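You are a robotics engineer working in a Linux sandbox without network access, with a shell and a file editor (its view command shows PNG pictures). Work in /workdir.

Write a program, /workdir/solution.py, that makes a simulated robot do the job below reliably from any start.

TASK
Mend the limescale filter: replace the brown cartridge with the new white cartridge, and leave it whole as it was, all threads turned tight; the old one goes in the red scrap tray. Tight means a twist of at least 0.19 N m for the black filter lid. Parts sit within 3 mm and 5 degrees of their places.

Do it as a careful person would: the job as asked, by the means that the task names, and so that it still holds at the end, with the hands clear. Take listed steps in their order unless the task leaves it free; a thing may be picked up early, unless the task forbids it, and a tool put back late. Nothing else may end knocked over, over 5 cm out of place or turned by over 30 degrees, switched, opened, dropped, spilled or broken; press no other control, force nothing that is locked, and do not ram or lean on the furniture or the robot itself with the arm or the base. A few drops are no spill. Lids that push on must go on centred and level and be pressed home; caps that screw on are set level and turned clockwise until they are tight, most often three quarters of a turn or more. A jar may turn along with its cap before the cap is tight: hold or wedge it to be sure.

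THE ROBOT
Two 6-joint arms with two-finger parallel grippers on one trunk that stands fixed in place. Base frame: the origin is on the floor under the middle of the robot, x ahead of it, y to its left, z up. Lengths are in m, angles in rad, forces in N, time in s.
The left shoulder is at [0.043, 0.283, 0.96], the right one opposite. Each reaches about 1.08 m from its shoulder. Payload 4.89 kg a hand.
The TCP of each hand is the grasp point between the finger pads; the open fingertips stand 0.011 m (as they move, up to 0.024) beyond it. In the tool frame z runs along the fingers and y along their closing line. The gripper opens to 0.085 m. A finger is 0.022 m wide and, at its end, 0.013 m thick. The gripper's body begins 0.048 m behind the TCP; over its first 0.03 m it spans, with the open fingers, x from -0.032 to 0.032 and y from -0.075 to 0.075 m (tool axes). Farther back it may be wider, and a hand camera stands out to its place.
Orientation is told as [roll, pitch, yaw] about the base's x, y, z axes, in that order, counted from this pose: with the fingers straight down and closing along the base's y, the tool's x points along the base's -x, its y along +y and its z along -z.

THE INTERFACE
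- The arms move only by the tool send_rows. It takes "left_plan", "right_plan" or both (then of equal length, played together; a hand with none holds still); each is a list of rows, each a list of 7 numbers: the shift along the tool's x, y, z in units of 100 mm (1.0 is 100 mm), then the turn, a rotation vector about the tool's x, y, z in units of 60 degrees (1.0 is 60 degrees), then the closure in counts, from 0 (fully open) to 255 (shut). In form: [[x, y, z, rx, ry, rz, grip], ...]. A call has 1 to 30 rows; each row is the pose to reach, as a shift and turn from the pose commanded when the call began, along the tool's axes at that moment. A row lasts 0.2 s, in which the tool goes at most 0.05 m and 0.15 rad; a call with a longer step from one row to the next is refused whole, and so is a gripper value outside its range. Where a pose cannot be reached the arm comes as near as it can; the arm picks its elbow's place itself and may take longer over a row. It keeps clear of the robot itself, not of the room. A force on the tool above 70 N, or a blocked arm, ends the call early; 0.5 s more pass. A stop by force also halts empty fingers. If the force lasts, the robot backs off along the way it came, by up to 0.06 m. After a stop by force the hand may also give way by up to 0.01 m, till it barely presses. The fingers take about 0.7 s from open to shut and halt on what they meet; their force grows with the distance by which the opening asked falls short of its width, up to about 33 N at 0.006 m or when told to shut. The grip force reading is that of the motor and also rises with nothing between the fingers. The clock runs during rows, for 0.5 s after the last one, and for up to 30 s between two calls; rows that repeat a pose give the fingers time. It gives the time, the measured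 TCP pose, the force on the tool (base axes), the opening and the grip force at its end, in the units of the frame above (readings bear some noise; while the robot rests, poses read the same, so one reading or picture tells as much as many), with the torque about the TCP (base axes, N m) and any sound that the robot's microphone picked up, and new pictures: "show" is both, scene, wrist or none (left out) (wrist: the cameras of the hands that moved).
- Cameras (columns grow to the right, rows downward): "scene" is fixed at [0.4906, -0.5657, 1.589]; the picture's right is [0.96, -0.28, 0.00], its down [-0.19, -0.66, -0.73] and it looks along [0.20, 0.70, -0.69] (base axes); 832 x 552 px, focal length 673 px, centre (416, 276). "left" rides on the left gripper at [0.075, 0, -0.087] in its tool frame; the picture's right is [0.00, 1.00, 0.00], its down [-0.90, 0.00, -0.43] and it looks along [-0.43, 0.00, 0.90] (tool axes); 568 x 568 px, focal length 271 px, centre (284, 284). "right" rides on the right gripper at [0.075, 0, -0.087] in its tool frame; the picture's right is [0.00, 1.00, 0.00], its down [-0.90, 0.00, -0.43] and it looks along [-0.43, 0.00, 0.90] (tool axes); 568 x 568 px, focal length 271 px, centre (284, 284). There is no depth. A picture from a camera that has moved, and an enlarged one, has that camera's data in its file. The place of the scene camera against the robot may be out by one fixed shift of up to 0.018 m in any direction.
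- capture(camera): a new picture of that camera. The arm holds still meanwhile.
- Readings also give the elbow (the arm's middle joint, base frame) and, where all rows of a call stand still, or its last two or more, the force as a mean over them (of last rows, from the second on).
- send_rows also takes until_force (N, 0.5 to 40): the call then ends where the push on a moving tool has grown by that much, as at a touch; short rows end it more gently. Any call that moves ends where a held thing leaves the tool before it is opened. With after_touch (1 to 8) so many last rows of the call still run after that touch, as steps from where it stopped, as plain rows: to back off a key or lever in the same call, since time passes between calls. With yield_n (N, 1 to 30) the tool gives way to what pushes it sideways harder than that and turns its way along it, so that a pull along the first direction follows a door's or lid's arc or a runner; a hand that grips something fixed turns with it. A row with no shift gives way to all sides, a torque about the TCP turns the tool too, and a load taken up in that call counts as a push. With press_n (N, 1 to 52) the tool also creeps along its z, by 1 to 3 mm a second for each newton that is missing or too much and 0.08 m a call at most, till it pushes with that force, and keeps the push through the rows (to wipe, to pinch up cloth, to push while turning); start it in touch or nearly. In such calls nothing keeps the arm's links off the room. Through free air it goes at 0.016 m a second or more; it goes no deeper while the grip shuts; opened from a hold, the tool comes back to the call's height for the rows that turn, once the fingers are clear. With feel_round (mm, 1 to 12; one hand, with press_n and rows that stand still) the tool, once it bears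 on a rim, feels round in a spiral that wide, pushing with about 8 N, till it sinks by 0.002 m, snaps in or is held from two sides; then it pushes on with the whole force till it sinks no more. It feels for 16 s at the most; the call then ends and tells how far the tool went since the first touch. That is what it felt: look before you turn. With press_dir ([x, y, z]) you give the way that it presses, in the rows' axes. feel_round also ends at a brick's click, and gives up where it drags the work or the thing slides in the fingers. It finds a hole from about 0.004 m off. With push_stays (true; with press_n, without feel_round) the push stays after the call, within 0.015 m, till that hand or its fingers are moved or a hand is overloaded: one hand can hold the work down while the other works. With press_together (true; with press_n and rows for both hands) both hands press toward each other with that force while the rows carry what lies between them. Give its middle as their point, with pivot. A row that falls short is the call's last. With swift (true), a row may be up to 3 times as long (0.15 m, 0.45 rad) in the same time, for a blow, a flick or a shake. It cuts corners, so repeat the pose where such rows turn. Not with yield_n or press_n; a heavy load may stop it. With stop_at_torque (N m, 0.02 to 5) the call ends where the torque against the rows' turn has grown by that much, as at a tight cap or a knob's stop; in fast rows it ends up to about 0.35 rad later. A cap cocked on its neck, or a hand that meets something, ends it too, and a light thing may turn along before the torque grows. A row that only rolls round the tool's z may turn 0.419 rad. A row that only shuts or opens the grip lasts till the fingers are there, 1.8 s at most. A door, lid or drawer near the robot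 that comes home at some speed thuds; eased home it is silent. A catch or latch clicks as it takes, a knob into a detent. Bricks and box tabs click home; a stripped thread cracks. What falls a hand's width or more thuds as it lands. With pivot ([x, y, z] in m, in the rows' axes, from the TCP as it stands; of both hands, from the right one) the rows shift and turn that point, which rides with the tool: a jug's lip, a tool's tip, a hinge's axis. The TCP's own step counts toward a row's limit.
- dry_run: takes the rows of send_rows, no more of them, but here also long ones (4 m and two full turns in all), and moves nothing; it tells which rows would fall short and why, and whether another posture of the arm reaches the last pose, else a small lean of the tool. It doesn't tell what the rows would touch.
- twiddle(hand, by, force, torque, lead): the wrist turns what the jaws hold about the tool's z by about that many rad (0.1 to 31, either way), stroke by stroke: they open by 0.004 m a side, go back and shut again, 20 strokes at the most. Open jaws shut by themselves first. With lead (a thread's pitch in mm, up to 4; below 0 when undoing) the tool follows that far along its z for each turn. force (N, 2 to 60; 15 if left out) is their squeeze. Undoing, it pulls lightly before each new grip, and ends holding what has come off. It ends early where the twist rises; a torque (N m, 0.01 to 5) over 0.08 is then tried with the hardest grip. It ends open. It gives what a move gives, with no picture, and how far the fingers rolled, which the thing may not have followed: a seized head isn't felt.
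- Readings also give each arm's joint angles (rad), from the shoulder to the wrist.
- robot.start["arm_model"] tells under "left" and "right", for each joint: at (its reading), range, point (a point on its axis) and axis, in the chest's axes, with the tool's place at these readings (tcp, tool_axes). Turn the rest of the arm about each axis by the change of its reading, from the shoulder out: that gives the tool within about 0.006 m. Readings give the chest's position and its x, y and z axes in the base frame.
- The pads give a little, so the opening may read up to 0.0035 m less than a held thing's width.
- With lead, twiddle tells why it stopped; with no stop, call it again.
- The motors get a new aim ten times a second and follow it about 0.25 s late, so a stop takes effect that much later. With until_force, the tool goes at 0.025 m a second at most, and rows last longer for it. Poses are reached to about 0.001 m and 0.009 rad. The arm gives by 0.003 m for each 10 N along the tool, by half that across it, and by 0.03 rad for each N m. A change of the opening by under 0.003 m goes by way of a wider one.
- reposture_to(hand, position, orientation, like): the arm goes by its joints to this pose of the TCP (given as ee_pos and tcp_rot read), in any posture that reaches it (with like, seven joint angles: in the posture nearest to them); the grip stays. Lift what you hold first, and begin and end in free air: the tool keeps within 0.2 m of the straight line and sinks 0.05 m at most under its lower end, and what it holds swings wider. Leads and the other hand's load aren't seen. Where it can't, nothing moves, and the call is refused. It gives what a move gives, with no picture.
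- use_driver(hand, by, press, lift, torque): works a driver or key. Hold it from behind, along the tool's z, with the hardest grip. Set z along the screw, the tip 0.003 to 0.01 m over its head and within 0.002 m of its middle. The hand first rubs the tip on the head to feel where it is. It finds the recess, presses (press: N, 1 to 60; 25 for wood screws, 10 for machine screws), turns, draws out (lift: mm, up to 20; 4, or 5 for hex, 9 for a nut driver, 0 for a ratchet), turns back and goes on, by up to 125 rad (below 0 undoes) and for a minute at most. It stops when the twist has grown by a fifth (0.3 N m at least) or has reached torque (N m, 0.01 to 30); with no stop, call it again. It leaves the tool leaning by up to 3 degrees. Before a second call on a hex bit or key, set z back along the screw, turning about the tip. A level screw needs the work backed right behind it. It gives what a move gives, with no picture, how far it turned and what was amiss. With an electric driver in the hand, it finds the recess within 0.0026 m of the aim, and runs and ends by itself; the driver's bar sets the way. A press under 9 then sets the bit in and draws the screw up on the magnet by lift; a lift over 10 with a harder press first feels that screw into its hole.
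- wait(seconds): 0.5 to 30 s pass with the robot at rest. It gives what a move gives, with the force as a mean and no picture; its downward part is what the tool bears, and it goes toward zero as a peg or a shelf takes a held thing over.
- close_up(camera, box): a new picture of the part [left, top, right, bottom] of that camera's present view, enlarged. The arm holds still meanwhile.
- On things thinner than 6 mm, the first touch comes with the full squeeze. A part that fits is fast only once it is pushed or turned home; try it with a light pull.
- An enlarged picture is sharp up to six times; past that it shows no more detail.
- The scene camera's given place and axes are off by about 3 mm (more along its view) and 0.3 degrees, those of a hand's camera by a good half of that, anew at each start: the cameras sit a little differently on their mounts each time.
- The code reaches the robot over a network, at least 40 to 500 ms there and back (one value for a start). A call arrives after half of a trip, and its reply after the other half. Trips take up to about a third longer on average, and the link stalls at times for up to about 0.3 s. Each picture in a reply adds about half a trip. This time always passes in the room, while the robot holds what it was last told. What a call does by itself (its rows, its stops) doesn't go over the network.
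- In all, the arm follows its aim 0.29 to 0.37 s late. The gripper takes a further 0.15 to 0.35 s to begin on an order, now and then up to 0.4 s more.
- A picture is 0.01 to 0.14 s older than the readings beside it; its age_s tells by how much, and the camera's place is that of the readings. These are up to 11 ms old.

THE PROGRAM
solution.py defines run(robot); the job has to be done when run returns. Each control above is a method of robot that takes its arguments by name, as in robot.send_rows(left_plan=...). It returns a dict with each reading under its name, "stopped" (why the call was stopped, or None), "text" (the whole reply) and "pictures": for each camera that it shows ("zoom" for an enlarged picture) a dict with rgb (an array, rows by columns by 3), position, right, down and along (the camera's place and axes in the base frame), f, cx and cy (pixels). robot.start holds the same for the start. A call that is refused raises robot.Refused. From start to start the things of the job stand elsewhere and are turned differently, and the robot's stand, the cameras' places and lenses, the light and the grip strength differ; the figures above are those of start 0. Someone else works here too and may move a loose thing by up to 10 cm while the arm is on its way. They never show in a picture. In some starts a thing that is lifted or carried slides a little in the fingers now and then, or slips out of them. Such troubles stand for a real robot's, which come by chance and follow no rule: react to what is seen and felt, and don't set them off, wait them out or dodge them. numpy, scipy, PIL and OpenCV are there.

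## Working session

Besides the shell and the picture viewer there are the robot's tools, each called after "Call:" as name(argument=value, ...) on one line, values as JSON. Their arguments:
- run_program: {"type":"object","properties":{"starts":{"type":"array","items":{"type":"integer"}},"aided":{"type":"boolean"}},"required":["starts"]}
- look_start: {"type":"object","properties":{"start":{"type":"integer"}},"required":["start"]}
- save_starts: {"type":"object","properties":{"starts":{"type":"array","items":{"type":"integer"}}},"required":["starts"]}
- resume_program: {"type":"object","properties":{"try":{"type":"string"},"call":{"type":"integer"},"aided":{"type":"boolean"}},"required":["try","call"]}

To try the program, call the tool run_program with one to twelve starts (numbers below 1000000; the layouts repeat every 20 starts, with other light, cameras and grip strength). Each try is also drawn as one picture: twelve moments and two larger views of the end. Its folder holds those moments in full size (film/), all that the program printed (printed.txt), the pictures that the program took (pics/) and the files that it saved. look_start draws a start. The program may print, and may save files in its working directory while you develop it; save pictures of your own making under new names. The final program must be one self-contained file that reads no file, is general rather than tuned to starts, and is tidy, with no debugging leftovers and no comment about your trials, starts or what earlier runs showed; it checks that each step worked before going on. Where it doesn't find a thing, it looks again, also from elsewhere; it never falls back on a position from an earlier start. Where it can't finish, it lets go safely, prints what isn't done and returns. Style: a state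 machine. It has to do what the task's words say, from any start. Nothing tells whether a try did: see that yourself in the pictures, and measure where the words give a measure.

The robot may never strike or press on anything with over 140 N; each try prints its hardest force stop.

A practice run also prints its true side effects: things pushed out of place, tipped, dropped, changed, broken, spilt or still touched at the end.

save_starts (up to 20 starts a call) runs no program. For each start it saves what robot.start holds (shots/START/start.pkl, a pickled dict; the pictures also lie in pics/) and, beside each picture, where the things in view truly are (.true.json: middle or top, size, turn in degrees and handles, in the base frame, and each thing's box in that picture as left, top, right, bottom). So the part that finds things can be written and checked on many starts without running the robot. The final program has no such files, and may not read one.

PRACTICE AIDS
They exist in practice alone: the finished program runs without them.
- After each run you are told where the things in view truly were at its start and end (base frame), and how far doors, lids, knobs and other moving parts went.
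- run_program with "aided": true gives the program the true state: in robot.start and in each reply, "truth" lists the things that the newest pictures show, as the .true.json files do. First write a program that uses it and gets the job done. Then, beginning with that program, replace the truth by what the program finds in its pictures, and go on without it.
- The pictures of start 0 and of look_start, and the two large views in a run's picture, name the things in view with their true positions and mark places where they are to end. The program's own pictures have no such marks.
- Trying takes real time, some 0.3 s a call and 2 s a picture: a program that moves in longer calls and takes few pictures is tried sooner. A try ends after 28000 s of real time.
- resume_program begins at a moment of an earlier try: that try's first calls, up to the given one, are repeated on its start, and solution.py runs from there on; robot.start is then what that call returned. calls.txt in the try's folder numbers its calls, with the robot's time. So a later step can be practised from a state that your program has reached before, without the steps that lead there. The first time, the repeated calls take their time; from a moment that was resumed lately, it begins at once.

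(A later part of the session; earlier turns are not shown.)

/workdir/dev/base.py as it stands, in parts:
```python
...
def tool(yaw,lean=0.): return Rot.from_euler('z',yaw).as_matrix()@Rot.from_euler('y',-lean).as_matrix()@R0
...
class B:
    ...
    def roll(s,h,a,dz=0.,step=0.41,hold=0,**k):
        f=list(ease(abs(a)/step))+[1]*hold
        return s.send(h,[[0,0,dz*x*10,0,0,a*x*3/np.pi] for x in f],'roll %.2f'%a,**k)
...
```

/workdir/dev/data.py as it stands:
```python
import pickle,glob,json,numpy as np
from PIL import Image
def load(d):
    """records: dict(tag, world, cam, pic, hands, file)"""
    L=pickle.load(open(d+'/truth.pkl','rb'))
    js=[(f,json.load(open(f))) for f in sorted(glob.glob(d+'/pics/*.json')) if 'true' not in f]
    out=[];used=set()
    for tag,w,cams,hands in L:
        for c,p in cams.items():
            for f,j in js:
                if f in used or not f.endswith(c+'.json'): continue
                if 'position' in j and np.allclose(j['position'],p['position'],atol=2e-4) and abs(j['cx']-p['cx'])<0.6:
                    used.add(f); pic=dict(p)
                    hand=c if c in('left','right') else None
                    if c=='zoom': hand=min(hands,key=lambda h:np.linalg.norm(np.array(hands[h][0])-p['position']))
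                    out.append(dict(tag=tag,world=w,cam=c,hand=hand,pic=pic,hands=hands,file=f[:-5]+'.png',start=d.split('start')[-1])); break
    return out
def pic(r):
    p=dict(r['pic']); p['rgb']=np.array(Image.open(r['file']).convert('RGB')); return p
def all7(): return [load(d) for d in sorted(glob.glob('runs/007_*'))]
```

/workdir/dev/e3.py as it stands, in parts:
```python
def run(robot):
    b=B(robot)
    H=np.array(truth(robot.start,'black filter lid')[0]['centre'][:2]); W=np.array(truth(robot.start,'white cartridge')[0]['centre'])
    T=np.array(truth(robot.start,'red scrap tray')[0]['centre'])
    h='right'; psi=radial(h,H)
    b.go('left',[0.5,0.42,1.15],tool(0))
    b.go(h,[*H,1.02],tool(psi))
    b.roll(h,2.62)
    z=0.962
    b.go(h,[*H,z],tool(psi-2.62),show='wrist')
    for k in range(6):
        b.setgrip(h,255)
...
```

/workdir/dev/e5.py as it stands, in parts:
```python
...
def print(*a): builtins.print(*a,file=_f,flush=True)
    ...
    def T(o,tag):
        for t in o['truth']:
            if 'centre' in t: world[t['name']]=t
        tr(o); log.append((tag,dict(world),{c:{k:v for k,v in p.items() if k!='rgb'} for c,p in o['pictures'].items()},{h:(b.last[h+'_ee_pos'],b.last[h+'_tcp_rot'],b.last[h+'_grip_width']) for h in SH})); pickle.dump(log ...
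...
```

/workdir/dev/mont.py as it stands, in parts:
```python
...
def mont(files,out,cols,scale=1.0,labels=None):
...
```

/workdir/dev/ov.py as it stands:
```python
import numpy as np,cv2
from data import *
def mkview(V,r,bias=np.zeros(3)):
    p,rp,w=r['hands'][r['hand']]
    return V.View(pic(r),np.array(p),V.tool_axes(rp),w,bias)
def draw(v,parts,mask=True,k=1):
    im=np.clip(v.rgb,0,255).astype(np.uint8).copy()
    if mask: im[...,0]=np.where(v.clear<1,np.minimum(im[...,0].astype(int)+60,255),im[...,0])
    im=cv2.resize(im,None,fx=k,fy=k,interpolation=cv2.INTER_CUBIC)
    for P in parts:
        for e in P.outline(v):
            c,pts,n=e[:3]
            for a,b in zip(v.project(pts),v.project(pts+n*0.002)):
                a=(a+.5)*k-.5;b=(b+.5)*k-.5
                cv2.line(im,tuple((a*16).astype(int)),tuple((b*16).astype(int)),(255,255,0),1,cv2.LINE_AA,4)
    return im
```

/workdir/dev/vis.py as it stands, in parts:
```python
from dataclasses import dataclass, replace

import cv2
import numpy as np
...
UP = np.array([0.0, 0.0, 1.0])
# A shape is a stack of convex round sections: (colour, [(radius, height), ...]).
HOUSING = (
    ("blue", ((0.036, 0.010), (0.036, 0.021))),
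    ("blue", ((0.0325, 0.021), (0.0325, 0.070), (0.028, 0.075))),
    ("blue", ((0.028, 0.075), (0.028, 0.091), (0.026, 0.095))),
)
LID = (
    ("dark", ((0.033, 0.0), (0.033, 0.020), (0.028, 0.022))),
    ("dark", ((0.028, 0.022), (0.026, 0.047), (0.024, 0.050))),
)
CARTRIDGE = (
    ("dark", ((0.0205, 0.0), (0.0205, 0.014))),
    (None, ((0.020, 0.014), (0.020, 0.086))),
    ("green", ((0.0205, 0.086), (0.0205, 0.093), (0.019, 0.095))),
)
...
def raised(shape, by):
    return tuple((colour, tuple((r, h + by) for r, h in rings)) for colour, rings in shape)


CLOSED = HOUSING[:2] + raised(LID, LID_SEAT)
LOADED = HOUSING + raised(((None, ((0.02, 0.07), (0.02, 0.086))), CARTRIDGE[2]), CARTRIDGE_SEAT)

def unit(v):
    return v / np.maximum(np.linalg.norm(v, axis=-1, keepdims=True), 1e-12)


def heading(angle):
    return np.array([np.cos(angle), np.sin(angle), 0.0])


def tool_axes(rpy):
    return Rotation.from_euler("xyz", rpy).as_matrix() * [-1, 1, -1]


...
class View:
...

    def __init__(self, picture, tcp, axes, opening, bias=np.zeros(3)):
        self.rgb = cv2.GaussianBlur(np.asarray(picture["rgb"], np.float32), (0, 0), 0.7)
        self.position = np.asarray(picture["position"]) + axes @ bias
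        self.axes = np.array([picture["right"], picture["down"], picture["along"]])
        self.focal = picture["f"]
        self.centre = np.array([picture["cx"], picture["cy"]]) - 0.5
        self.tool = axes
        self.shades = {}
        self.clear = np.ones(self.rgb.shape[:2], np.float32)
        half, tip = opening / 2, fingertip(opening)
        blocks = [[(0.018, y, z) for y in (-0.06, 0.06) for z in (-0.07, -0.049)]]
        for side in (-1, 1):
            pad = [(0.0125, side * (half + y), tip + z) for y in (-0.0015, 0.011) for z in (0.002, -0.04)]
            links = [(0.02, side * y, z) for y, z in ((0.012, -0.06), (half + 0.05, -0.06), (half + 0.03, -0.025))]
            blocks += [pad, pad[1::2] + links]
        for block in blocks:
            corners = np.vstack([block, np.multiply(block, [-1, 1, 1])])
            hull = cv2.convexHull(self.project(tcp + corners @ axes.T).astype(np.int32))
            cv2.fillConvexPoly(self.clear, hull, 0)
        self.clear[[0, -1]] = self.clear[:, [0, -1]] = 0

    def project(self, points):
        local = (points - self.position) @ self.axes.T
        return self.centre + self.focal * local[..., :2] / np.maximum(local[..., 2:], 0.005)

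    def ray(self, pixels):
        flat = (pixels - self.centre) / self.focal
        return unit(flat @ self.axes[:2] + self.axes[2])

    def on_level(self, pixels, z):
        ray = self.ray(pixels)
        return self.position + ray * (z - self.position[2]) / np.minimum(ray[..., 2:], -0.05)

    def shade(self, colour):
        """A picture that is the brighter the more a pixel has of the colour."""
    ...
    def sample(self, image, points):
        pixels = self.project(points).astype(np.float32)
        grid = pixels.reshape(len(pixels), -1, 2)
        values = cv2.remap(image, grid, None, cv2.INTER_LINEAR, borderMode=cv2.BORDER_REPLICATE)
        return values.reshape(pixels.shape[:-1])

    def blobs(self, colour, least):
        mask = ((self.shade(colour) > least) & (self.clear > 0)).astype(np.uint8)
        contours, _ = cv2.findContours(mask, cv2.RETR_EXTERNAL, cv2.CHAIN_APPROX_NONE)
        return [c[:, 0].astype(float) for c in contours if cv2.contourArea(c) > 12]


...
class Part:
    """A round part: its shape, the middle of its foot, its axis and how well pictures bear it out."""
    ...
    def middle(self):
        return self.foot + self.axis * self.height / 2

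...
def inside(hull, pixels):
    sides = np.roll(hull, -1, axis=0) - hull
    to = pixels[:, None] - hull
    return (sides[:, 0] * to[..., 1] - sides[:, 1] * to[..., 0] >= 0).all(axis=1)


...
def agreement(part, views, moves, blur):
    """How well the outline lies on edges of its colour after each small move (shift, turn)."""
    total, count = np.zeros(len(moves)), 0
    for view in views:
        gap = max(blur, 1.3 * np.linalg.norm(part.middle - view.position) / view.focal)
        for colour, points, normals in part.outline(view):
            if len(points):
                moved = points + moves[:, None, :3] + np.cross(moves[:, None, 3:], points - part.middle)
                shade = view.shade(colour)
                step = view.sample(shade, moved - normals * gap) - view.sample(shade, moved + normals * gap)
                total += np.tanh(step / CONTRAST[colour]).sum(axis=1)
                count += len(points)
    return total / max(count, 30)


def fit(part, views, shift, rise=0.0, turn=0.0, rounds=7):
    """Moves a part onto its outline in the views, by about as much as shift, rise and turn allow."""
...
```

View /workdir/view/a.png

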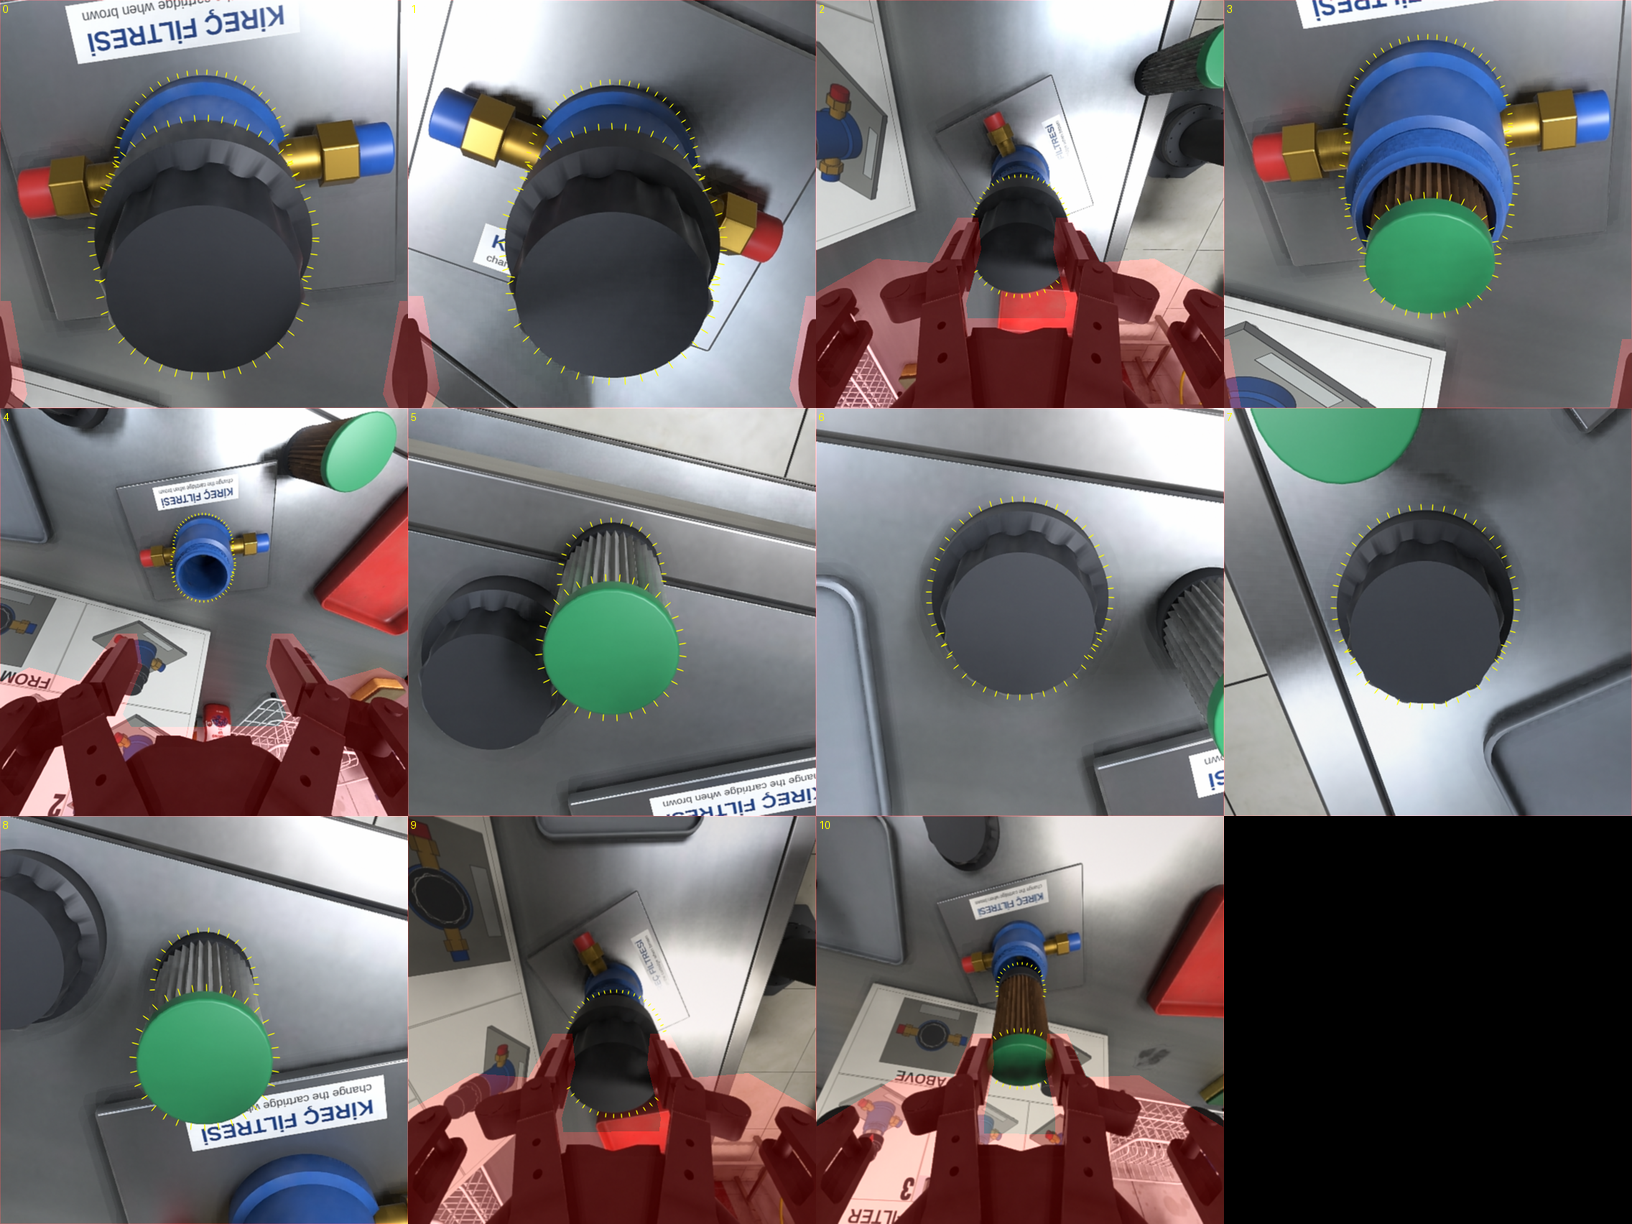

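```bash
cd /workdir; cat > dev/cal3.py <<'E'
import sys,time; sys.path.insert(0,'dev')
from ov import *; import vis as V; from mont import mont
np.set_printoptions(precision=1,suppress=True,linewidth=200)
A=all7()
for R in A:
    print('start',R[0]['start'])
    for r in R:
        w=r['world']; job=None
        if not r['hand']: continue
        H=np.array(w['limescale filter housing']['centre'][:2]+[0.84])
        if r['tag']=='housing closed zoom': job=V.CLOSED,H
        if r['tag']=='housing old zoom': job=V.LOADED,H
        for tg,n,s in(('white','white cartridge',V.CARTRIDGE),('lid held','black filter lid',V.LID),('old held','brown cartridge',V.CARTRIDGE),('black filter lid','black filter lid',V.LID),('white cartridge','white cartridge',V.CARTRIDGE),('brown cartridge','brown cartridge',V.CARTRIDGE)):
            if r['tag']==(tg if 'held' in tg else tg+' zoom') and w[n]['tilt']<2 and r['start']!='39': job=s,np.array(w[n]['centre'])-[0,0,w[n]['size'][2]/2]
        if job is None: continue
        v=mkview(V,r); q=V.fit(V.Part(job[0],job[1],V.UP),[v],0.003,0.003,rounds=9)
        p,rp,_=r['hands'][r['hand']]; p=np.array(p)
        cam=v.tool.T@(v.position-p)*1e3
        ex=''
        if 'held' in r['tag']: ex='truth-tcp y %.1f fit-tcp y %.1f'%((v.tool.T@(job[1]-p))[1]*1e3,(v.tool.T@(q.foot-p))[1]*1e3)
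        print('  %-22s %s yaw %5.2f'%(r['tag'],r['hand'][0],rp[2]),'world',(q.foot-job[1])*1e3,'tool',v.tool.T@(q.foot-job[1])*1e3,'cam',cam,ex)
    if R[0]['start']=='34': break
E
python3 dev/cal3.py
```

```text
start 20
  housing closed zoom    l yaw -0.37 world [-0.  -0.1 -0.6] tool [-0.  -0.1  0.6] cam [ 74.7   1.  -87.3] 
  housing closed zoom    l yaw -2.99 world [ 0.3  1.4 -0.2] tool [ 0.6 -1.3  0.2] cam [ 75.3  -0.7 -87.1] 
  lid held               l yaw  0.91 world [ 0.7  0.8 -2.1] tool [-1.  -0.1  2.1] cam [ 74.3   0.2 -86.9] truth-tcp y -0.0 fit-tcp y -0.1
  housing old zoom       l yaw -0.37 world [ 1.1 -0.6 -2.7] tool [-0.6 -0.2  3. ] cam [ 75.3   0.8 -87. ] 
  old held               l yaw -0.37 world [ 2.3 -0.9 -3. ] tool [-1.7 -0.   3.5] cam [ 75.    0.7 -86.7] truth-tcp y -0.1 fit-tcp y -0.1
  white zoom             r yaw  0.13 world [0.7 1.  1.6] tool [-0.8  0.9 -1.6] cam [ 73.7  -0.  -87.9] 
  white cartridge zoom   r yaw  0.31 world [-0.2  1.1  1.8] tool [-0.2  1.1 -1.8] cam [ 73.7   0.1 -88.1] 
  white cartridge zoom   r yaw -1.70 world [2.2 0.2 1. ] tool [ 0.5  2.2 -1. ] cam [ 75.5   1.2 -88.1] 
start 21
  housing closed zoom    l yaw -0.30 world [ 0.2  1.9 -0.5] tool [0.4 1.8 0.5] cam [ 74.6   0.4 -87.4] 
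  housing closed zoom    l yaw -2.92 world [ 2.8 -1.2 -0. ] tool [2.5 1.8 0. ] cam [ 75.7   0.1 -87. ] 
  lid held               l yaw  0.97 world [-0.5  0.6 -2.3] tool [-0.2  0.8  2.3] cam [ 74.6  -0.1 -87. ] truth-tcp y 0.4 fit-tcp y 1.2
  housing old zoom       l yaw -0.31 world [ 1.7  1.5 -3.1] tool [-0.3  1.9  3.3] cam [ 74.8   0.6 -87. ] 
  old held               l yaw -0.31 world [-2.2  1.9  0.6] tool [ 2.4  1.2 -1.3] cam [ 74.8   0.1 -87. ] truth-tcp y 0.7 fit-tcp y 1.9
  white zoom             r yaw  0.12 world [ 1.  -0.7  4.9] tool [-0.9 -0.8 -4.9] cam [ 74.5  -0.8 -87.6] 
start 22
  housing closed zoom    r yaw  0.28 world [1.4 1.  0.1] tool [-1.6  0.6 -0.1] cam [ 75.9   0.8 -88. ] 
  housing closed zoom    r yaw -2.33 world [-3.7 -1.1  1.2] tool [-3.4 -1.9 -1.2] cam [ 74.7  -1.2 -87.8] 
  lid held               r yaw  1.56 world [-1.   1.9 -0.2] tool [-1.9  1.   0.2] cam [ 74.2   1.1 -88.1] truth-tcp y -0.1 fit-tcp y 0.9
  housing old zoom       r yaw  0.28 world [ 2.9  1.7 -1.6] tool [-2.8  0.8  2.4] cam [ 75.8   0.8 -88. ] 
  old held               r yaw  0.28 world [-1.4 -0.1  2. ] tool [ 0.8  0.3 -2.3] cam [ 75.8   1.  -88.1] truth-tcp y 0.2 fit-tcp y 0.5
  white zoom             r yaw -0.12 world [ 2.  -0.4  1. ] tool [-2.  -0.1 -1. ] cam [ 76.    0.7 -88. ] 
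  black filter lid zoom  r yaw  0.10 world [ 2.1  0.9 -0.2] tool [-2.2  0.7  0.2] cam [ 76.2   0.9 -87.9] 
  black filter lid zoom  r yaw -1.90 world [-2.  -2.   0.9] tool [-2.6 -1.3 -0.9] cam [ 75.4  -1.4 -88. ] 
start 23
  housing closed zoom    r yaw  0.30 world [ 1.  -2.3 -0.2] tool [-0.3 -2.5  0.2] cam [ 73.4  -0.7 -87.9] 
  housing closed zoom    r yaw -2.32 world [0.8 2.4 0.6] tool [ 2.3 -1.1 -0.6] cam [ 75.8   1.2 -88. ] 
  lid held               r yaw  1.58 world [ 3.6 -1.2  0.8] tool [ 1.3 -3.6 -0.8] cam [ 74.9  -1.4 -87.9] truth-tcp y 0.4 fit-tcp y -3.2
  housing old zoom       r yaw  0.30 world [ 2.6 -2.  -2. ] tool [-1.3 -2.6  2.5] cam [ 73.4  -0.8 -87.6] 
  old held               r yaw  0.30 world [-0.9 -2.7  0.9] tool [ 1.4 -2.3 -1.3] cam [ 73.4  -0.7 -87.6] truth-tcp y -0.0 fit-tcp y -2.3
  white zoom             r yaw -0.04 world [-0.3 -1.6  1.2] tool [ 0.2 -1.6 -1.2] cam [ 73.5   0.2 -88.1] 
start 28
  housing closed zoom    r yaw  0.30 world [-2.  -1.3  0.8] tool [ 2.3 -0.7 -0.8] cam [ 76.5  -0.7 -88.1] 
  housing closed zoom    r yaw -2.32 world [-0.5 -0.3  0.5] tool [-0.5 -0.1 -0.5] cam [ 73.6  -0.5 -88. ] 
  lid held               r yaw  1.58 world [-1.8 -0.9  0.1] tool [ 0.8  1.8 -0.1] cam [ 75.7   1.7 -87.9] truth-tcp y 0.2 fit-tcp y 2.0
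  housing old zoom       r yaw  0.30 world [-0.8 -0.5 -1.9] tool [ 1.3 -0.3  1.6] cam [ 76.5  -0.2 -88.1] 
  old held               r yaw  0.30 world [ 0.3 -0.8 -2.2] tool [ 0.5 -0.9  2.1] cam [ 76.4  -0.6 -88.2] truth-tcp y -0.2 fit-tcp y -1.1
  white zoom             r yaw  0.21 world [-2.9 -1.6  1.4] tool [ 3.2 -1.  -1.4] cam [ 76.5  -1.1 -87.7] 
  black filter lid zoom  r yaw  0.14 world [-3.2 -0.9  0.6] tool [ 3.3 -0.5 -0.6] cam [ 76.7  -0.9 -88.4] 
  black filter lid zoom  r yaw -1.86 world [-1.   0.9  1.9] tool [ 0.5 -1.3 -1.9] cam [ 73.8  -1.2 -88. ] 
  brown cartridge zoom   l yaw -0.35 world [-0.4  0.1  1.3] tool [ 0.4 -0.  -1.3] cam [ 74.8  -0.5 -87.1] 
  brown cartridge zoom   l yaw -2.35 world [ 0.5 -1.8  0.2] tool [-0.9  1.6 -0.2] cam [ 74.5   0.6 -87. ] 
  white cartridge zoom   r yaw  0.24 world [-2.6 -1.   0.8] tool [ 2.7 -0.3 -0.8] cam [ 76.4  -0.3 -87.8] 
  white cartridge zoom   r yaw -1.75 world [-1.4  0.   0.9] tool [-0.2 -1.4 -0.9] cam [ 74.1  -1.5 -88. ] 
start 33
  housing closed zoom    r yaw  0.28 world [-0.8  1.5 -0.6] tool [0.3 1.7 0.6] cam [ 75.8   1.6 -87.7] 
  housing closed zoom    r yaw -2.34 world [-0.9 -0.4  0.3] tool [-0.9 -0.4 -0.2] cam [ 75.3  -1.2 -87.6] 
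  lid held               r yaw  1.56 world [-2.5  2.2  0.5] tool [-2.2  2.5 -0.5] cam [ 74.3   0.9 -87.9] truth-tcp y -0.2 fit-tcp y 2.3
  housing old zoom       r yaw  0.28 world [ 1.1  2.  -2.4] tool [-0.9  1.6  2.8] cam [ 75.4   1.  -88.2] 
  old held               r yaw  0.28 world [-2.3  1.   0.8] tool [ 1.7  1.6 -1.3] cam [ 75.5   0.9 -88.1] truth-tcp y -0.1 fit-tcp y 1.5
  white zoom             r yaw -0.06 world [-0.6  0.9  0.9] tool [ 0.6  0.9 -0.9] cam [ 75.7   0.6 -88. ] 
  black filter lid zoom  r yaw  0.20 world [-0.9  1.4  0.4] tool [ 0.6  1.6 -0.4] cam [ 75.7   0.6 -88.1] 
  black filter lid zoom  r yaw -1.79 world [-0.2 -0.1  0.3] tool [-0.2 -0.2 -0.3] cam [ 75.8  -1.1 -87.6] 
start 34
  housing closed zoom    r yaw  0.25 world [-1.  -1.1  4.7] tool [ 1.2 -0.8 -4.7] cam [ 75.6  -1.3 -87.8] 
  housing closed zoom    r yaw -2.38 world [ 1.  -1.3  5.3] tool [-0.2  1.6 -5.3] cam [ 73.9   1.1 -87.8] 
  lid held               r yaw  1.52 world [-0.9 -0.5  3.7] tool [ 0.5  0.9 -3.7] cam [ 76.3  -0.  -88. ] truth-tcp y 0.3 fit-tcp y 1.1
  housing old zoom       r yaw  0.25 world [-0.9 -1.4  3. ] tool [ 0.4 -1.1 -3.1] cam [ 75.3  -1.9 -88.1] 
  old held               r yaw  0.25 world [ 0.7 -0.1  1.7] tool [-1.1 -0.2 -1.4] cam [ 75.5  -1.3 -87.8] truth-tcp y -0.1 fit-tcp y -0.3
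  white zoom             r yaw -0.04 world [-1.8 -0.2  5.7] tool [ 1.8 -0.3 -5.7] cam [ 75.4  -1.3 -88.2] 
  white cartridge zoom   r yaw  0.08 world [-1.5 -1.1  6.2] tool [ 1.6 -1.  -6.2] cam [ 75.6  -1.5 -87.7] 
  white cartridge zoom   r yaw -1.92 world [ 0.6 -0.8  4.8] tool [-0.5  0.8 -4.8] cam [ 73.7   0.2 -87.8] 
```

```bash
cd /workdir; cat > dev/cal4.py <<'E'
import sys,time; sys.path.insert(0,'dev')
from ov import *; import vis as V
from scipy.spatial.transform import Rotation as Rot
np.set_printoptions(precision=2,suppress=True,linewidth=200)
A=all7()
a=np.radians(25.5); M0=np.array([[0,1,0],[-np.cos(a),0,-np.sin(a)],[-np.sin(a),0,np.cos(a)]]).T
for R in A:
  for h in('left','right'):
    rs=[r for r in R if r['hand']==h]
    if len(rs)<9: continue
    Rs=[V.tool_axes(r['hands'][h][1]) for r in rs]
    M=np.vstack([np.c_[Q[:,:2],np.eye(3)] for Q in Rs]); y=np.concatenate([r['pic']['position']-np.array(r['hands'][h][0])+Q[:,2]*0.087 for r,Q in zip(rs,Rs)])
    x=np.linalg.lstsq(M,y,rcond=None)[0]
    w=np.concatenate([Rot.from_matrix(np.array([r['pic'][k] for k in('right','down','along')]).T@(Q@M0).T).as_rotvec() for r,Q in zip(rs,Rs)])
    z=np.linalg.lstsq(M,w,rcond=None)[0]
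    print(rs[0]['start'],h[0],'pos tool',x[:2]*1e3,'world',x[2:]*1e3,'res %.2f'%(np.std(M@x-y)*1e3),'| rot mrad tool',z[:2]*1e3,'world',z[2:]*1e3,'res %.2f'%(np.std(M@z-w)*1e3),rs[0]['pic']['f'])
E
python3 dev/cal4.py
```

```text
20 l pos tool [75.04 -0.  ] world [ 0.25  0.76 -0.03] res 0.14 | rot mrad tool [0.4  0.44] world [-0.54  0.53 -1.51] res 0.55 271.1
20 r pos tool [74.97 -0.  ] world [1.27 0.39 0.94] res 0.11 | rot mrad tool [-0.65  0.28] world [-1.04  0.8  -1.9 ] res 0.63 271.1
21 l pos tool [75.12  0.11] world [0.43 0.07 0.12] res 0.14 | rot mrad tool [0.13 0.17] world [-0.82 -2.53 -0.1 ] res 0.55 271.1
22 r pos tool [75.06  0.03] world [-1.13  0.69  0.94] res 0.14 | rot mrad tool [-0.36 -0.13] world [-0.68  1.52 -0.56] res 0.63 271.1
23 r pos tool [75.06  0.03] world [ 1.56 -0.1   0.96] res 0.13 | rot mrad tool [0.14 0.44] world [0.85 0.59 1.46] res 0.61 271.1
28 r pos tool [75.04 -0.06] world [-1.38 -0.81  0.98] res 0.20 | rot mrad tool [0.26 0.37] world [-0.25 -0.09 -1.19] res 0.65 271.1
33 r pos tool [75.09 -0.  ] world [-0.8   0.84  0.82] res 0.19 | rot mrad tool [0.14 0.4 ] world [-1.25  0.11  0.15] res 0.66 271.1
34 r pos tool [75.11  0.03] world [-0.15 -1.48  0.93] res 0.17 | rot mrad tool [0.04 0.26] world [ 1.05  0.96 -0.84] res 0.53 271.1
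35 r pos tool [75.11  0.05] world [0.74 1.08 0.94] res 0.16 | rot mrad tool [-0.04  0.33] world [-0.73 -0.39 -0.57] res 0.66 271.1
36 l pos tool [75.05 -0.11] world [-0.31 -0.51  0.05] res 0.12 | rot mrad tool [-0.39  0.46] world [-0.95  0.6   0.05] res 0.57 271.1
37 l pos tool [75.05 -0.04] world [ 0.4  -0.15  0.11] res 0.16 | rot mrad tool [-0.13  0.54] world [ 0.35 -0.9   1.94] res 0.44 271.1
37 r pos tool [75.32  0.03] world [ 0.01 -1.18  0.62] res 0.23 | rot mrad tool [0.64 0.28] world [ 1.75 -0.66  2.13] res 0.54 271.1
38 l pos tool [75.1   0.06] world [-0.3   0.62  0.11] res 0.18 | rot mrad tool [0.07 0.15] world [ 0.17  0.33 -0.92] res 0.69 271.1
39 r pos tool [75.14 -0.01] world [-0.05 -1.53  1.12] res 0.20 | rot mrad tool [0.17 0.49] world [ 0.6   0.29 -0.37] res 0.49 271.1
```

```bash
cd /workdir; python3 - <<'E'
s=open('dev/vis.py').read()
s=s.replace("def __init__(self, picture, tcp, axes, opening, bias=np.zeros(3)):","def __init__(self, picture, tcp, axes, opening, mount):")
s=s.replace('self.position = np.asarray(picture["position"]) + axes @ bias','self.position = tcp + axes @ mount')
s=s.replace("gap = max(blur, 1.3 *","gap = max(blur, 0.0007, 1.2 *")
open('dev/vis.py','w').write(s)
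s=open('dev/ov.py').read()
s=s.replace("w,bias)","w,bias+np.array([0.075,0,-0.087]))")
open('dev/ov.py','w').write(s)
E
cat > dev/cal5.py <<'E'
import sys,time; sys.path.insert(0,'dev')
from ov import *; import vis as V; from mont import mont
np.set_printoptions(precision=4,suppress=True,linewidth=200)
A=all7()
I={'housing closed zoom':[],'housing old zoom':[],'housing empty':[],'cart':[]}
for R in A:
    rs=[r for r in R if r['tag']=='housing closed zoom']
    H=np.array(rs[0]['world']['limescale filter housing']['centre'][:2]+[0.84])
    vs=[mkview(V,r) for r in rs]
    P=[V.fit(V.Part(V.CLOSED,H,V.UP),[v],0.004,0.003,rounds=9) for v in vs]
    M=np.vstack([np.c_[np.eye(3)[:,:2],-v.tool] for v in vs]); y=np.concatenate([p.foot-[0,0,0.84] for p in P])
    x=np.linalg.lstsq(M,y,rcond=None)[0]; b=x[2:]; print((x[:2]-H[:2])*1e3,b*1e3); H[:2]=x[:2]
    for r in R:
        if r['hand']!=rs[0]['hand'] or r['start']=='39' and r['tag']=='housing empty': continue
        if r['tag'] in I: I[r['tag']].append((mkview(V,r,b),H.copy()))
def tune(make,x,names,steps=(0.001,0.0005,0.00025)):
    x=np.array(x,float); mv=np.zeros((1,6))
    def sc(x): return np.mean([V.agreement(V.Part(s,f,V.UP),[v],mv,0)[0] for s,J in make(x) for v,f in J])
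    b=sc(x); print(b)
    for st in steps:
      for rep in range(2):
        for i in range(len(x)):
            for d in(st,-st):
                while True:
                    y=x.copy(); y[i]+=d; s=sc(y)
                    if s>b+0.001: x,b=y,s
                    else: break
    print(round(b,3),dict(zip(names,np.round(x,4).tolist())))
def mk(x):
    Hs=(("blue",((x[0],x[1]),(x[0],x[2]))),("blue",((x[3],x[2]),(x[3],x[4]),(x[5],x[6]))),("blue",((x[5],x[6]),(x[5],x[8]),(x[7],0.095))))
    cap=((None,((0.02,0.095),(0.02,x[10]))),("green",((x[9],x[10]),(x[9],x[11]),(x[12],0.12))))
    return [(Hs[:2]+V.raised(V.LID,V.LID_SEAT),I['housing closed zoom']),(Hs+cap,I['housing old zoom']*2),(Hs,I['housing empty'])]
tune(mk,[0.036,0.01,0.021,0.0325,0.07,0.028,0.075,0.026,0.091,0.0205,0.111,0.118,0.019],'rf h0 h1 rb h2 rn h3 rt h4 rc c1 c2 rc2'.split())
E
python3 dev/cal5.py
```

```text
[-0.1728 -0.128 ] [-0.217   0.8677 -0.2419]
[ 0.5797 -0.1512] [-1.1788 -1.3793 -0.0851]
[-0.4652  0.1629] [ 3.1273  0.3314 -0.0981]
[0.0543 0.2034] [-1.2699  2.12   -0.0729]
[-0.0108 -0.159 ] [-0.9392 -0.2348  0.4688]
[-0.1613 -1.0473] [ 0.8187 -0.672  -0.7174]
[0.0069 0.0512] [-0.5312 -0.616   4.2517]
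[0.082  0.1255] [-1.4149 -0.1733  4.0057]
[ 0.0481 -0.2532] [ 0.4075 -0.0719  2.9033]
[0.429  0.4695] [ 1.0581 -1.0407  0.2251]
[0.2408 0.2051] [-1.0652 -1.8887  0.4636]
[-0.5877 -0.4386] [ 2.8228 -1.5022 -3.6994]
0.6990387150766645
0.807 {'rf': 0.036, 'h0': 0.013, 'h1': 0.029, 'rb': 0.0315, 'h2': 0.074, 'rn': 0.027, 'h3': 0.074, 'rt': 0.0258, 'h4': 0.0908, 'rc': 0.0205, 'c1': 0.11, 'c2': 0.118, 'rc2': 0.018}
```

```bash
cd /workdir; python3 - <<'E'
s=open('dev/vis.py').read()
a=s.index("HOUSING = ("); b=s.index("LID = (")
s=s[:a]+'''HOUSING = (
    ("blue", ((0.036, 0.013), (0.036, 0.028))),
    ("blue", ((0.0315, 0.028), (0.0315, 0.074))),
    ("blue", ((0.027, 0.074), (0.027, 0.091), (0.026, 0.095))),
)
'''+s[b:]
s=s.replace('''    (None, ((0.020, 0.014), (0.020, 0.086))),
    ("green", ((0.0205, 0.086), (0.0205, 0.093), (0.019, 0.095))),''','''    (None, ((0.020, 0.014), (0.020, 0.085))),
    ("green", ((0.0205, 0.085), (0.0205, 0.093), (0.018, 0.095))),''').replace("(0.02, 0.086))), CARTRIDGE[2]","(0.02, 0.085))), CARTRIDGE[2]")
s=s.replace("from dataclasses import dataclass, replace\n","from dataclasses import dataclass\nfrom itertools import combinations\n")
s+='''

def best_fit(guesses, views, shift, rise, turn):
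    """Tries every guess briefly and the most promising ones in full."""
    brief = sorted((fit(g, views, shift, 0, 0, 2) for g in guesses), key=lambda part: -part.support)
    return max((fit(g, views, shift / 2, rise, turn, 8) for g in brief[:3]), key=lambda part: part.support)


def resting(shape, point, height, axis, level):
    """The part on the given level whose axis has the point at that height from its foot."""
    part = Part(shape, point - axis * height, axis)
    part.foot = part.foot + UP * (level - part.lowest)
    return part


def find_closed_filter(views):
    """The closed filter at whatever height, from blue patches that two views share."""
    rays = [[view.ray(blob.mean(axis=0)) for blob in view.blobs("blue", 0.25)] for view in views]
    guesses = []
    for (one, firsts), (two, seconds) in combinations(zip(views, rays), 2):
        for pair in ((a, b) for a in firsts for b in seconds):
            lengths = np.linalg.lstsq(np.c_[pair[0], -pair[1]], two.position - one.position, rcond=None)[0]
            a, b = one.position + lengths[0] * pair[0], two.position + lengths[1] * pair[1]
            if lengths.min() > 0.1 and np.linalg.norm(a - b) < 0.03:
                guesses.append(fit(Part(CLOSED, (a + b) / 2 - UP * 0.02, UP), views, 0.012, 0.02, 0, 4))
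    return best_fit(guesses, views, 0.006, 0.006, 0) if guesses else None


def find_cartridges(views, level):
    """Cartridges in any attitude, each found from its green cap."""
    axes = [UP, -UP] + [heading(a) for a in np.arange(16) * np.pi / 8]
    found = []
    for view in views:
        for blob in view.blobs("green", 0.18):
            patch = view.on_level(blob, level + 0.05)
            caps = [view.project(part.foot + part.axis * 0.09) for part in found if part.support > 0.5]
            if not 0.025 < np.ptp(patch, axis=0).max() < 0.1 or any(inside(cv2.convexHull(blob.astype(np.float32))[:, 0], cap[None])[0] for cap in caps):
                continue
            guesses = []
            for axis in axes:
                cap = resting(CARTRIDGE, np.zeros(3), 0.09, axis, level + 0.003).foot + axis * 0.09
                guesses.append(resting(CARTRIDGE, view.on_level(blob.mean(axis=0), cap[2]), 0.09, axis, level + 0.003))
            found.append(best_fit(guesses, views, 0.004, 0.004, 0.1))
    return sorted(found, key=lambda part: -part.support)


def brownness(part, views):
    """How brown the pleats under a cartridge's cap are."""
    circle = part.circle()
    values = []
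    for view in views:
        facing = circle[circle @ unit(view.position - part.middle) > 0]
        facing = facing[np.argsort(-facing @ (view.position - part.middle))[:9]]
        points = np.vstack([part.foot + part.axis * (part.height - d) + facing * 0.02 for d in (0.015, 0.019, 0.023)])
        values += list(view.sample(view.shade("brown"), points)[view.sample(view.clear, points) > 0.99])
    return np.median(values) if values else np.nan


def top_view(view, image, centre, z, span, cell):
    """The image as seen from straight above on the level z, and the place of each of its cells."""
    steps = np.arange(-span, span + cell / 2, cell)
    places = np.stack(np.meshgrid(centre[0] + steps, centre[1] + steps, [z], indexing="ij"), -1)[:, :, 0]
    return view.sample(image, places), places


def find_lids(views, level, centre, span):
    """Lids in any attitude, each found from a dark round patch."""
    axes = [UP, -UP] + [heading(a) * 0.97 - UP * 0.24 for a in np.arange(8) * np.pi / 4]
    seeds = []
    for view in views:
        dark, places = top_view(view, view.shade("dark"), centre, level + 0.028, span, 0.003)
        clear, _ = top_view(view, view.clear, centre, level + 0.028, span, 0.003)
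        dark = cv2.GaussianBlur(dark, (0, 0), 0.8)
        roundness = 0
        for way in (heading(a)[:2] for a in np.arange(16) * np.pi / 8):
            inner, outer = (np.roll(dark, np.rint(way * r).astype(int), (0, 1)) for r in (8, 13))
            roundness = roundness + np.tanh((inner - outer) / 0.15) / 16
        roundness *= cv2.erode(clear, np.ones((13, 13))) > 0.99
        peaks = (roundness == cv2.dilate(roundness, np.ones((13, 13)))) & (roundness > 0.4)
        seeds += zip(roundness[peaks], places[peaks])
    found = []
    for _, place in sorted(seeds, key=lambda seed: -seed[0]):
        if len(found) < 5 and all(np.linalg.norm(place - part.middle) > 0.025 for part in found):
            guesses = [resting(LID, place, 0.025, unit(axis), level + 0.002) for axis in axes]
            found.append(best_fit(guesses, views, 0.005, 0.003, 0.12))
    return sorted(found, key=lambda part: -part.support)


def find_tray(views, level):
    """The corners of the red tray's rim, from the view that shows most of it."""
    best, most = None, 0.012
    for view in views:
        for blob in view.blobs("red", 0.22):
            rim = view.on_level(blob, level + 0.035)[:, :2].astype(np.float32)
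            box, area = cv2.minAreaRect(rim), cv2.contourArea(cv2.convexHull(rim))
            if area > most and 0.11 < min(box[1]) and max(box[1]) < 0.23:
                best, most = cv2.boxPoints(box), area
    return best
'''
open('dev/vis.py','w').write(s)
E
cat > dev/t1.py <<'E'
import sys,time; sys.path.insert(0,'dev')
from ov import *; import vis as V; from mont import mont
np.set_printoptions(precision=1,suppress=True,linewidth=200)
A=all7(); ims=[]
def rep(parts,w,names,vs):
    o=[]
    for p in parts:
        n=min(names,key=lambda n:np.linalg.norm(p.middle-w[n]['centre']) if n in w else 9); d=np.linalg.norm(p.middle-w[n]['centre'])*1e3
        o.append('%.2f %s'%(p.support,('%s d%.0f t%.0f/%d'%(n[:5],d,np.degrees(p.tilt),w[n]['tilt']) if d<60 else 'FALSE(%.2f,%.2f)'%tuple(p.middle[:2]))+(' br%.2f'%V.brownness(p,vs) if p.shape is V.CARTRIDGE else '')))
    return o
for R in A:
    S=[r for r in R if r['tag']=='survey' and r['hand']]
    vs=[mkview(V,r) for r in S[:2]]; w=S[1]['world']; t=time.time()
    h=V.find_closed_filter(vs); t1=time.time()-t
    tr=V.find_tray(vs,0.84)
    print(R[0]['start'],'H %.2f'%h.support,(h.foot-(w['limescale filter housing']['centre'][:2]+[0.84]))*1e3,'%.1fs'%t1,'tray',(tr.mean(0)-w['red scrap tray']['centre'][:2])*1e3,rep(V.find_cartridges(vs,0.84),w,['white cartridge'],vs))
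    vs=[mkview(V,r) for r in S[2:]]; w=R[-1]['world']; t=time.time()
    C=V.find_cartridges(vs,0.84); t1=time.time()-t; L=V.find_lids(vs,0.84,h.foot,0.5); t2=time.time()-t-t1
    print('     C',rep(C,w,['white cartridge','brown cartridge'],vs),[n[:5] for n in ('white cartridge','brown cartridge') if w[n]['centre'][2]>0.8],'%.1fs'%t1)
    print('     L',rep(L,w,['black filter lid'],vs),'%.1fs'%t2,flush=True)
    ims+=[draw(v,C+L[:2],False)[60:360] for v in vs]
mont(ims[:12],'view/a.png',3,1); mont(ims[12:],'view/b.png',3,1)
E
python3 dev/t1.py
```

```text
20 H 0.87 [-1.1 -0.4  1.8] 1.3s tray [-4.1 -2.1] ['0.70 white d5 t3/0 br0.08', '0.54 FALSE(0.96,0.59) br-0.11']
     C ['0.79 brown d4 t91/90 br0.45', '0.54 FALSE(0.96,0.59) br-0.11', '0.52 white d8 t4/0 br0.05'] ['white', 'brown'] 1.3s
     L ['0.72 black d4 t99/158', '0.42 FALSE(0.97,-0.07)', '0.31 FALSE(1.02,0.11)', '0.30 black d39 t108/158', '0.29 FALSE(1.04,0.11)'] 2.0s
21 H 0.87 [-0.1  1.6  1.8] 1.3s tray [-4.  -1.2] ['0.71 white d2 t1/0 br0.03', '0.58 FALSE(1.01,0.59) br-0.11']
     C ['0.78 brown d3 t85/90 br0.47', '0.78 brown d3 t85/90 br0.47', '0.72 white d2 t88/90 br0.01', '0.54 FALSE(1.01,0.59) br-0.11'] ['white', 'brown'] 1.7s
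     L ['0.79 black d6 t12/180', '0.42 FALSE(0.98,-0.14)', '0.30 FALSE(0.87,-0.04)', '0.28 FALSE(1.03,0.13)', '0.26 FALSE(1.07,0.15)'] 1.8s
22 H 0.82 [ 0.1 -1.9  1.9] 0.8s tray [-7.7 -2.1] ['0.73 white d4 t2/0 br0.07', '0.37 FALSE(1.36,-0.13) br0.10']
     C ['0.42 FALSE(1.36,-0.13) br0.11', '0.28 FALSE(0.87,-0.16) br-0.05'] ['white'] 1.1s
     L ['0.85 black d2 t1/0', '0.63 FALSE(1.30,-0.47)', '0.62 FALSE(1.30,0.07)', '0.44 FALSE(1.05,-0.30)', '0.40 FALSE(1.04,-0.32)'] 2.0s
23 H 0.85 [-0.4 -1.4 -0.3] 0.8s tray [-4.6  0.6] ['0.72 white d3 t2/0 br-0.06', '0.57 FALSE(0.96,0.49) br-0.09', '0.36 FALSE(1.41,0.03) br-0.04', '0.28 FALSE(1.03,0.77) br-0.00']
     C ['0.65 brown d2 t89/90 br0.47', '0.65 brown d2 t89/90 br0.47', '0.64 white d5 t103/102 br-0.06', '0.63 FALSE(0.96,0.50) br-0.08', '0.37 FALSE(1.41,0.03) br-0.05', '0.25 FALSE(1.00,0.80) br-0.01'] ['white', 'brown'] 2.9s
     L ['0.86 black d7 t7/180', '0.85 black d9 t10/180', '0.47 FALSE(0.99,-0.20)', '0.34 FALSE(0.70,0.01)', '0.13 FALSE(0.94,0.21)'] 2.4s
28 H 0.84 [ 0.   1.1 -0.8] 1.4s tray [-3.6  1.7] ['0.69 white d2 t1/0 br-0.03', '0.58 FALSE(1.50,-0.15) br-0.09']
     C ['0.87 brown d2 t1/0 br0.46', '0.69 white d0 t0/0 br-0.03', '0.57 FALSE(1.51,-0.15) br-0.09'] ['white', 'brown'] 1.8s
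     L ['0.78 FALSE(1.11,-0.05)', '0.70 FALSE(1.12,-0.05)', '0.52 FALSE(1.03,-0.30)', '0.44 FALSE(0.72,0.03)', '0.36 FALSE(0.73,-0.11)'] 1.9s
33 H 0.86 [-1.1 -0.7  3.2] 1.5s tray [-4.  -0.6] ['0.71 white d1 t2/0 br0.07', '0.54 FALSE(1.44,0.11) br-0.01', '0.54 FALSE(0.96,0.55) br-0.10']
     C ['0.80 white d2 t94/97 br0.05', '0.71 brown d3 t89/90 br0.49', '0.52 FALSE(1.44,0.11) br-0.01', '0.51 FALSE(0.96,0.54) br-0.10'] ['white', 'brown'] 2.1s
     L ['0.83 black d4 t1/0', '0.58 FALSE(1.31,-0.32)', '0.49 FALSE(1.00,-0.16)', '0.41 black d24 t175/0', '0.33 FALSE(0.83,-0.21)'] 2.4s
34 H 0.84 [-1.5  1.5  0.8] 1.4s tray [-9.7 -8. ] ['0.77 FALSE(1.53,-0.24) br-0.00', '0.71 white d1 t2/0 br0.09', '0.41 FALSE(1.14,0.42) br0.02', '0.39 FALSE(1.02,0.44) br-0.07']
     C ['0.78 FALSE(1.53,-0.24) br0.02', '0.71 brown d4 t89/90 br0.50', '0.71 brown d4 t89/90 br0.50', '0.64 white d3 t3/0 br0.09', '0.43 FALSE(1.14,0.42) br0.03', '0.41 FALSE(1.02,0.44) br-0.07'] ['white', 'brown'] 2.3s
     L ['0.80 black d4 t7/180', '0.61 FALSE(1.13,-0.12)', '0.54 FALSE(1.12,-0.12)', '0.50 FALSE(1.05,-0.36)', '0.29 FALSE(1.10,-0.20)'] 1.9s
35 H 0.87 [-1.5  1.2  3.3] 1.0s tray [-3.3  0.5] ['0.69 white d1 t2/0 br0.07', '0.53 FALSE(0.97,0.55) br-0.07']
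     C ['0.70 brown d3 t91/90 br0.49', '0.53 FALSE(0.97,0.54) br-0.07'] ['brown'] 0.8s
     L ['0.88 black d11 t111/180', '0.46 FALSE(0.98,-0.11)', '0.46 FALSE(1.06,0.07)', '0.42 FALSE(1.05,0.07)', '0.25 FALSE(0.94,0.24)'] 1.8s
36 H 0.86 [-0.5  0.   0.8] 1.0s tray [-3.3 -0.1] ['0.68 white d5 t1/0 br-0.06', '0.54 FALSE(0.97,0.60) br-0.10']
     C ['0.81 brown d1 t1/0 br0.46', '0.55 FALSE(0.97,0.60) br-0.09'] ['brown'] 0.9s
     L ['0.96 black d2 t106/101', '0.49 FALSE(0.79,0.16)', '0.43 FALSE(0.97,-0.15)', '0.41 FALSE(0.96,-0.18)', '0.26 FALSE(0.80,0.18)'] 1.7s
37 H 0.80 [ 1.   0.6 -3.2] 0.8s tray [-5.3 -0.6] ['0.70 white d4 t2/0 br0.04', '0.52 FALSE(0.96,0.55) br-0.07', '0.23 FALSE(1.29,-0.08) br0.10']
     C ['0.64 white d1 t2/0 br0.06', '0.61 brown d3 t91/90 br0.49', '0.54 FALSE(0.96,0.54) br-0.07', '0.44 FALSE(1.27,-0.07) br0.10'] ['white', 'brown'] 1.8s
     L ['0.81 black d3 t1/0', '0.49 FALSE(0.97,-0.23)', '0.46 FALSE(1.24,-0.42)', '0.41 FALSE(1.00,-0.26)', '0.33 FALSE(0.94,0.24)'] 2.0s
38 H 0.88 [ 1.7  0.2 -1.7] 1.0s tray [-7.7 -0.6] ['0.65 white d3 t1/0 br0.10', '0.56 FALSE(1.01,0.60) br-0.04', '0.54 FALSE(1.08,0.83) br0.04', '0.25 FALSE(1.37,-0.04) br0.07']
     C ['0.76 brown d1 t1/0 br0.50', '0.54 FALSE(1.08,0.83) br0.05', '0.53 FALSE(1.01,0.59) br-0.04', '0.25 FALSE(1.37,-0.03) br0.07'] ['brown'] 1.6s
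     L ['0.92 black d8 t112/180', '0.41 FALSE(1.13,0.15)', '0.40 FALSE(0.74,0.18)', '0.38 FALSE(1.12,0.15)', '0.26 FALSE(1.00,0.30)'] 1.6s
39 H 0.87 [-0.  -1.5 -1.1] 0.7s tray [-4.2  2.7] ['0.76 white d3 t2/0 br0.11', '0.62 FALSE(1.01,0.55) br-0.06', '0.41 FALSE(1.35,-0.00) br0.13']
     C ['0.84 white d2 t88/90 br0.09', '0.55 FALSE(1.01,0.55) br-0.06', '0.48 FALSE(0.92,-0.20) br0.10', '0.41 FALSE(1.35,-0.00) br0.14', '0.33 brown d28 t1/0 br0.19'] ['white', 'brown'] 1.9s
     L ['0.77 black d11 t170/109', '0.61 black d20 t94/109', '0.54 FALSE(1.04,-0.19)', '0.47 FALSE(1.05,-0.21)', '0.25 FALSE(0.90,-0.11)'] 2.5s
```

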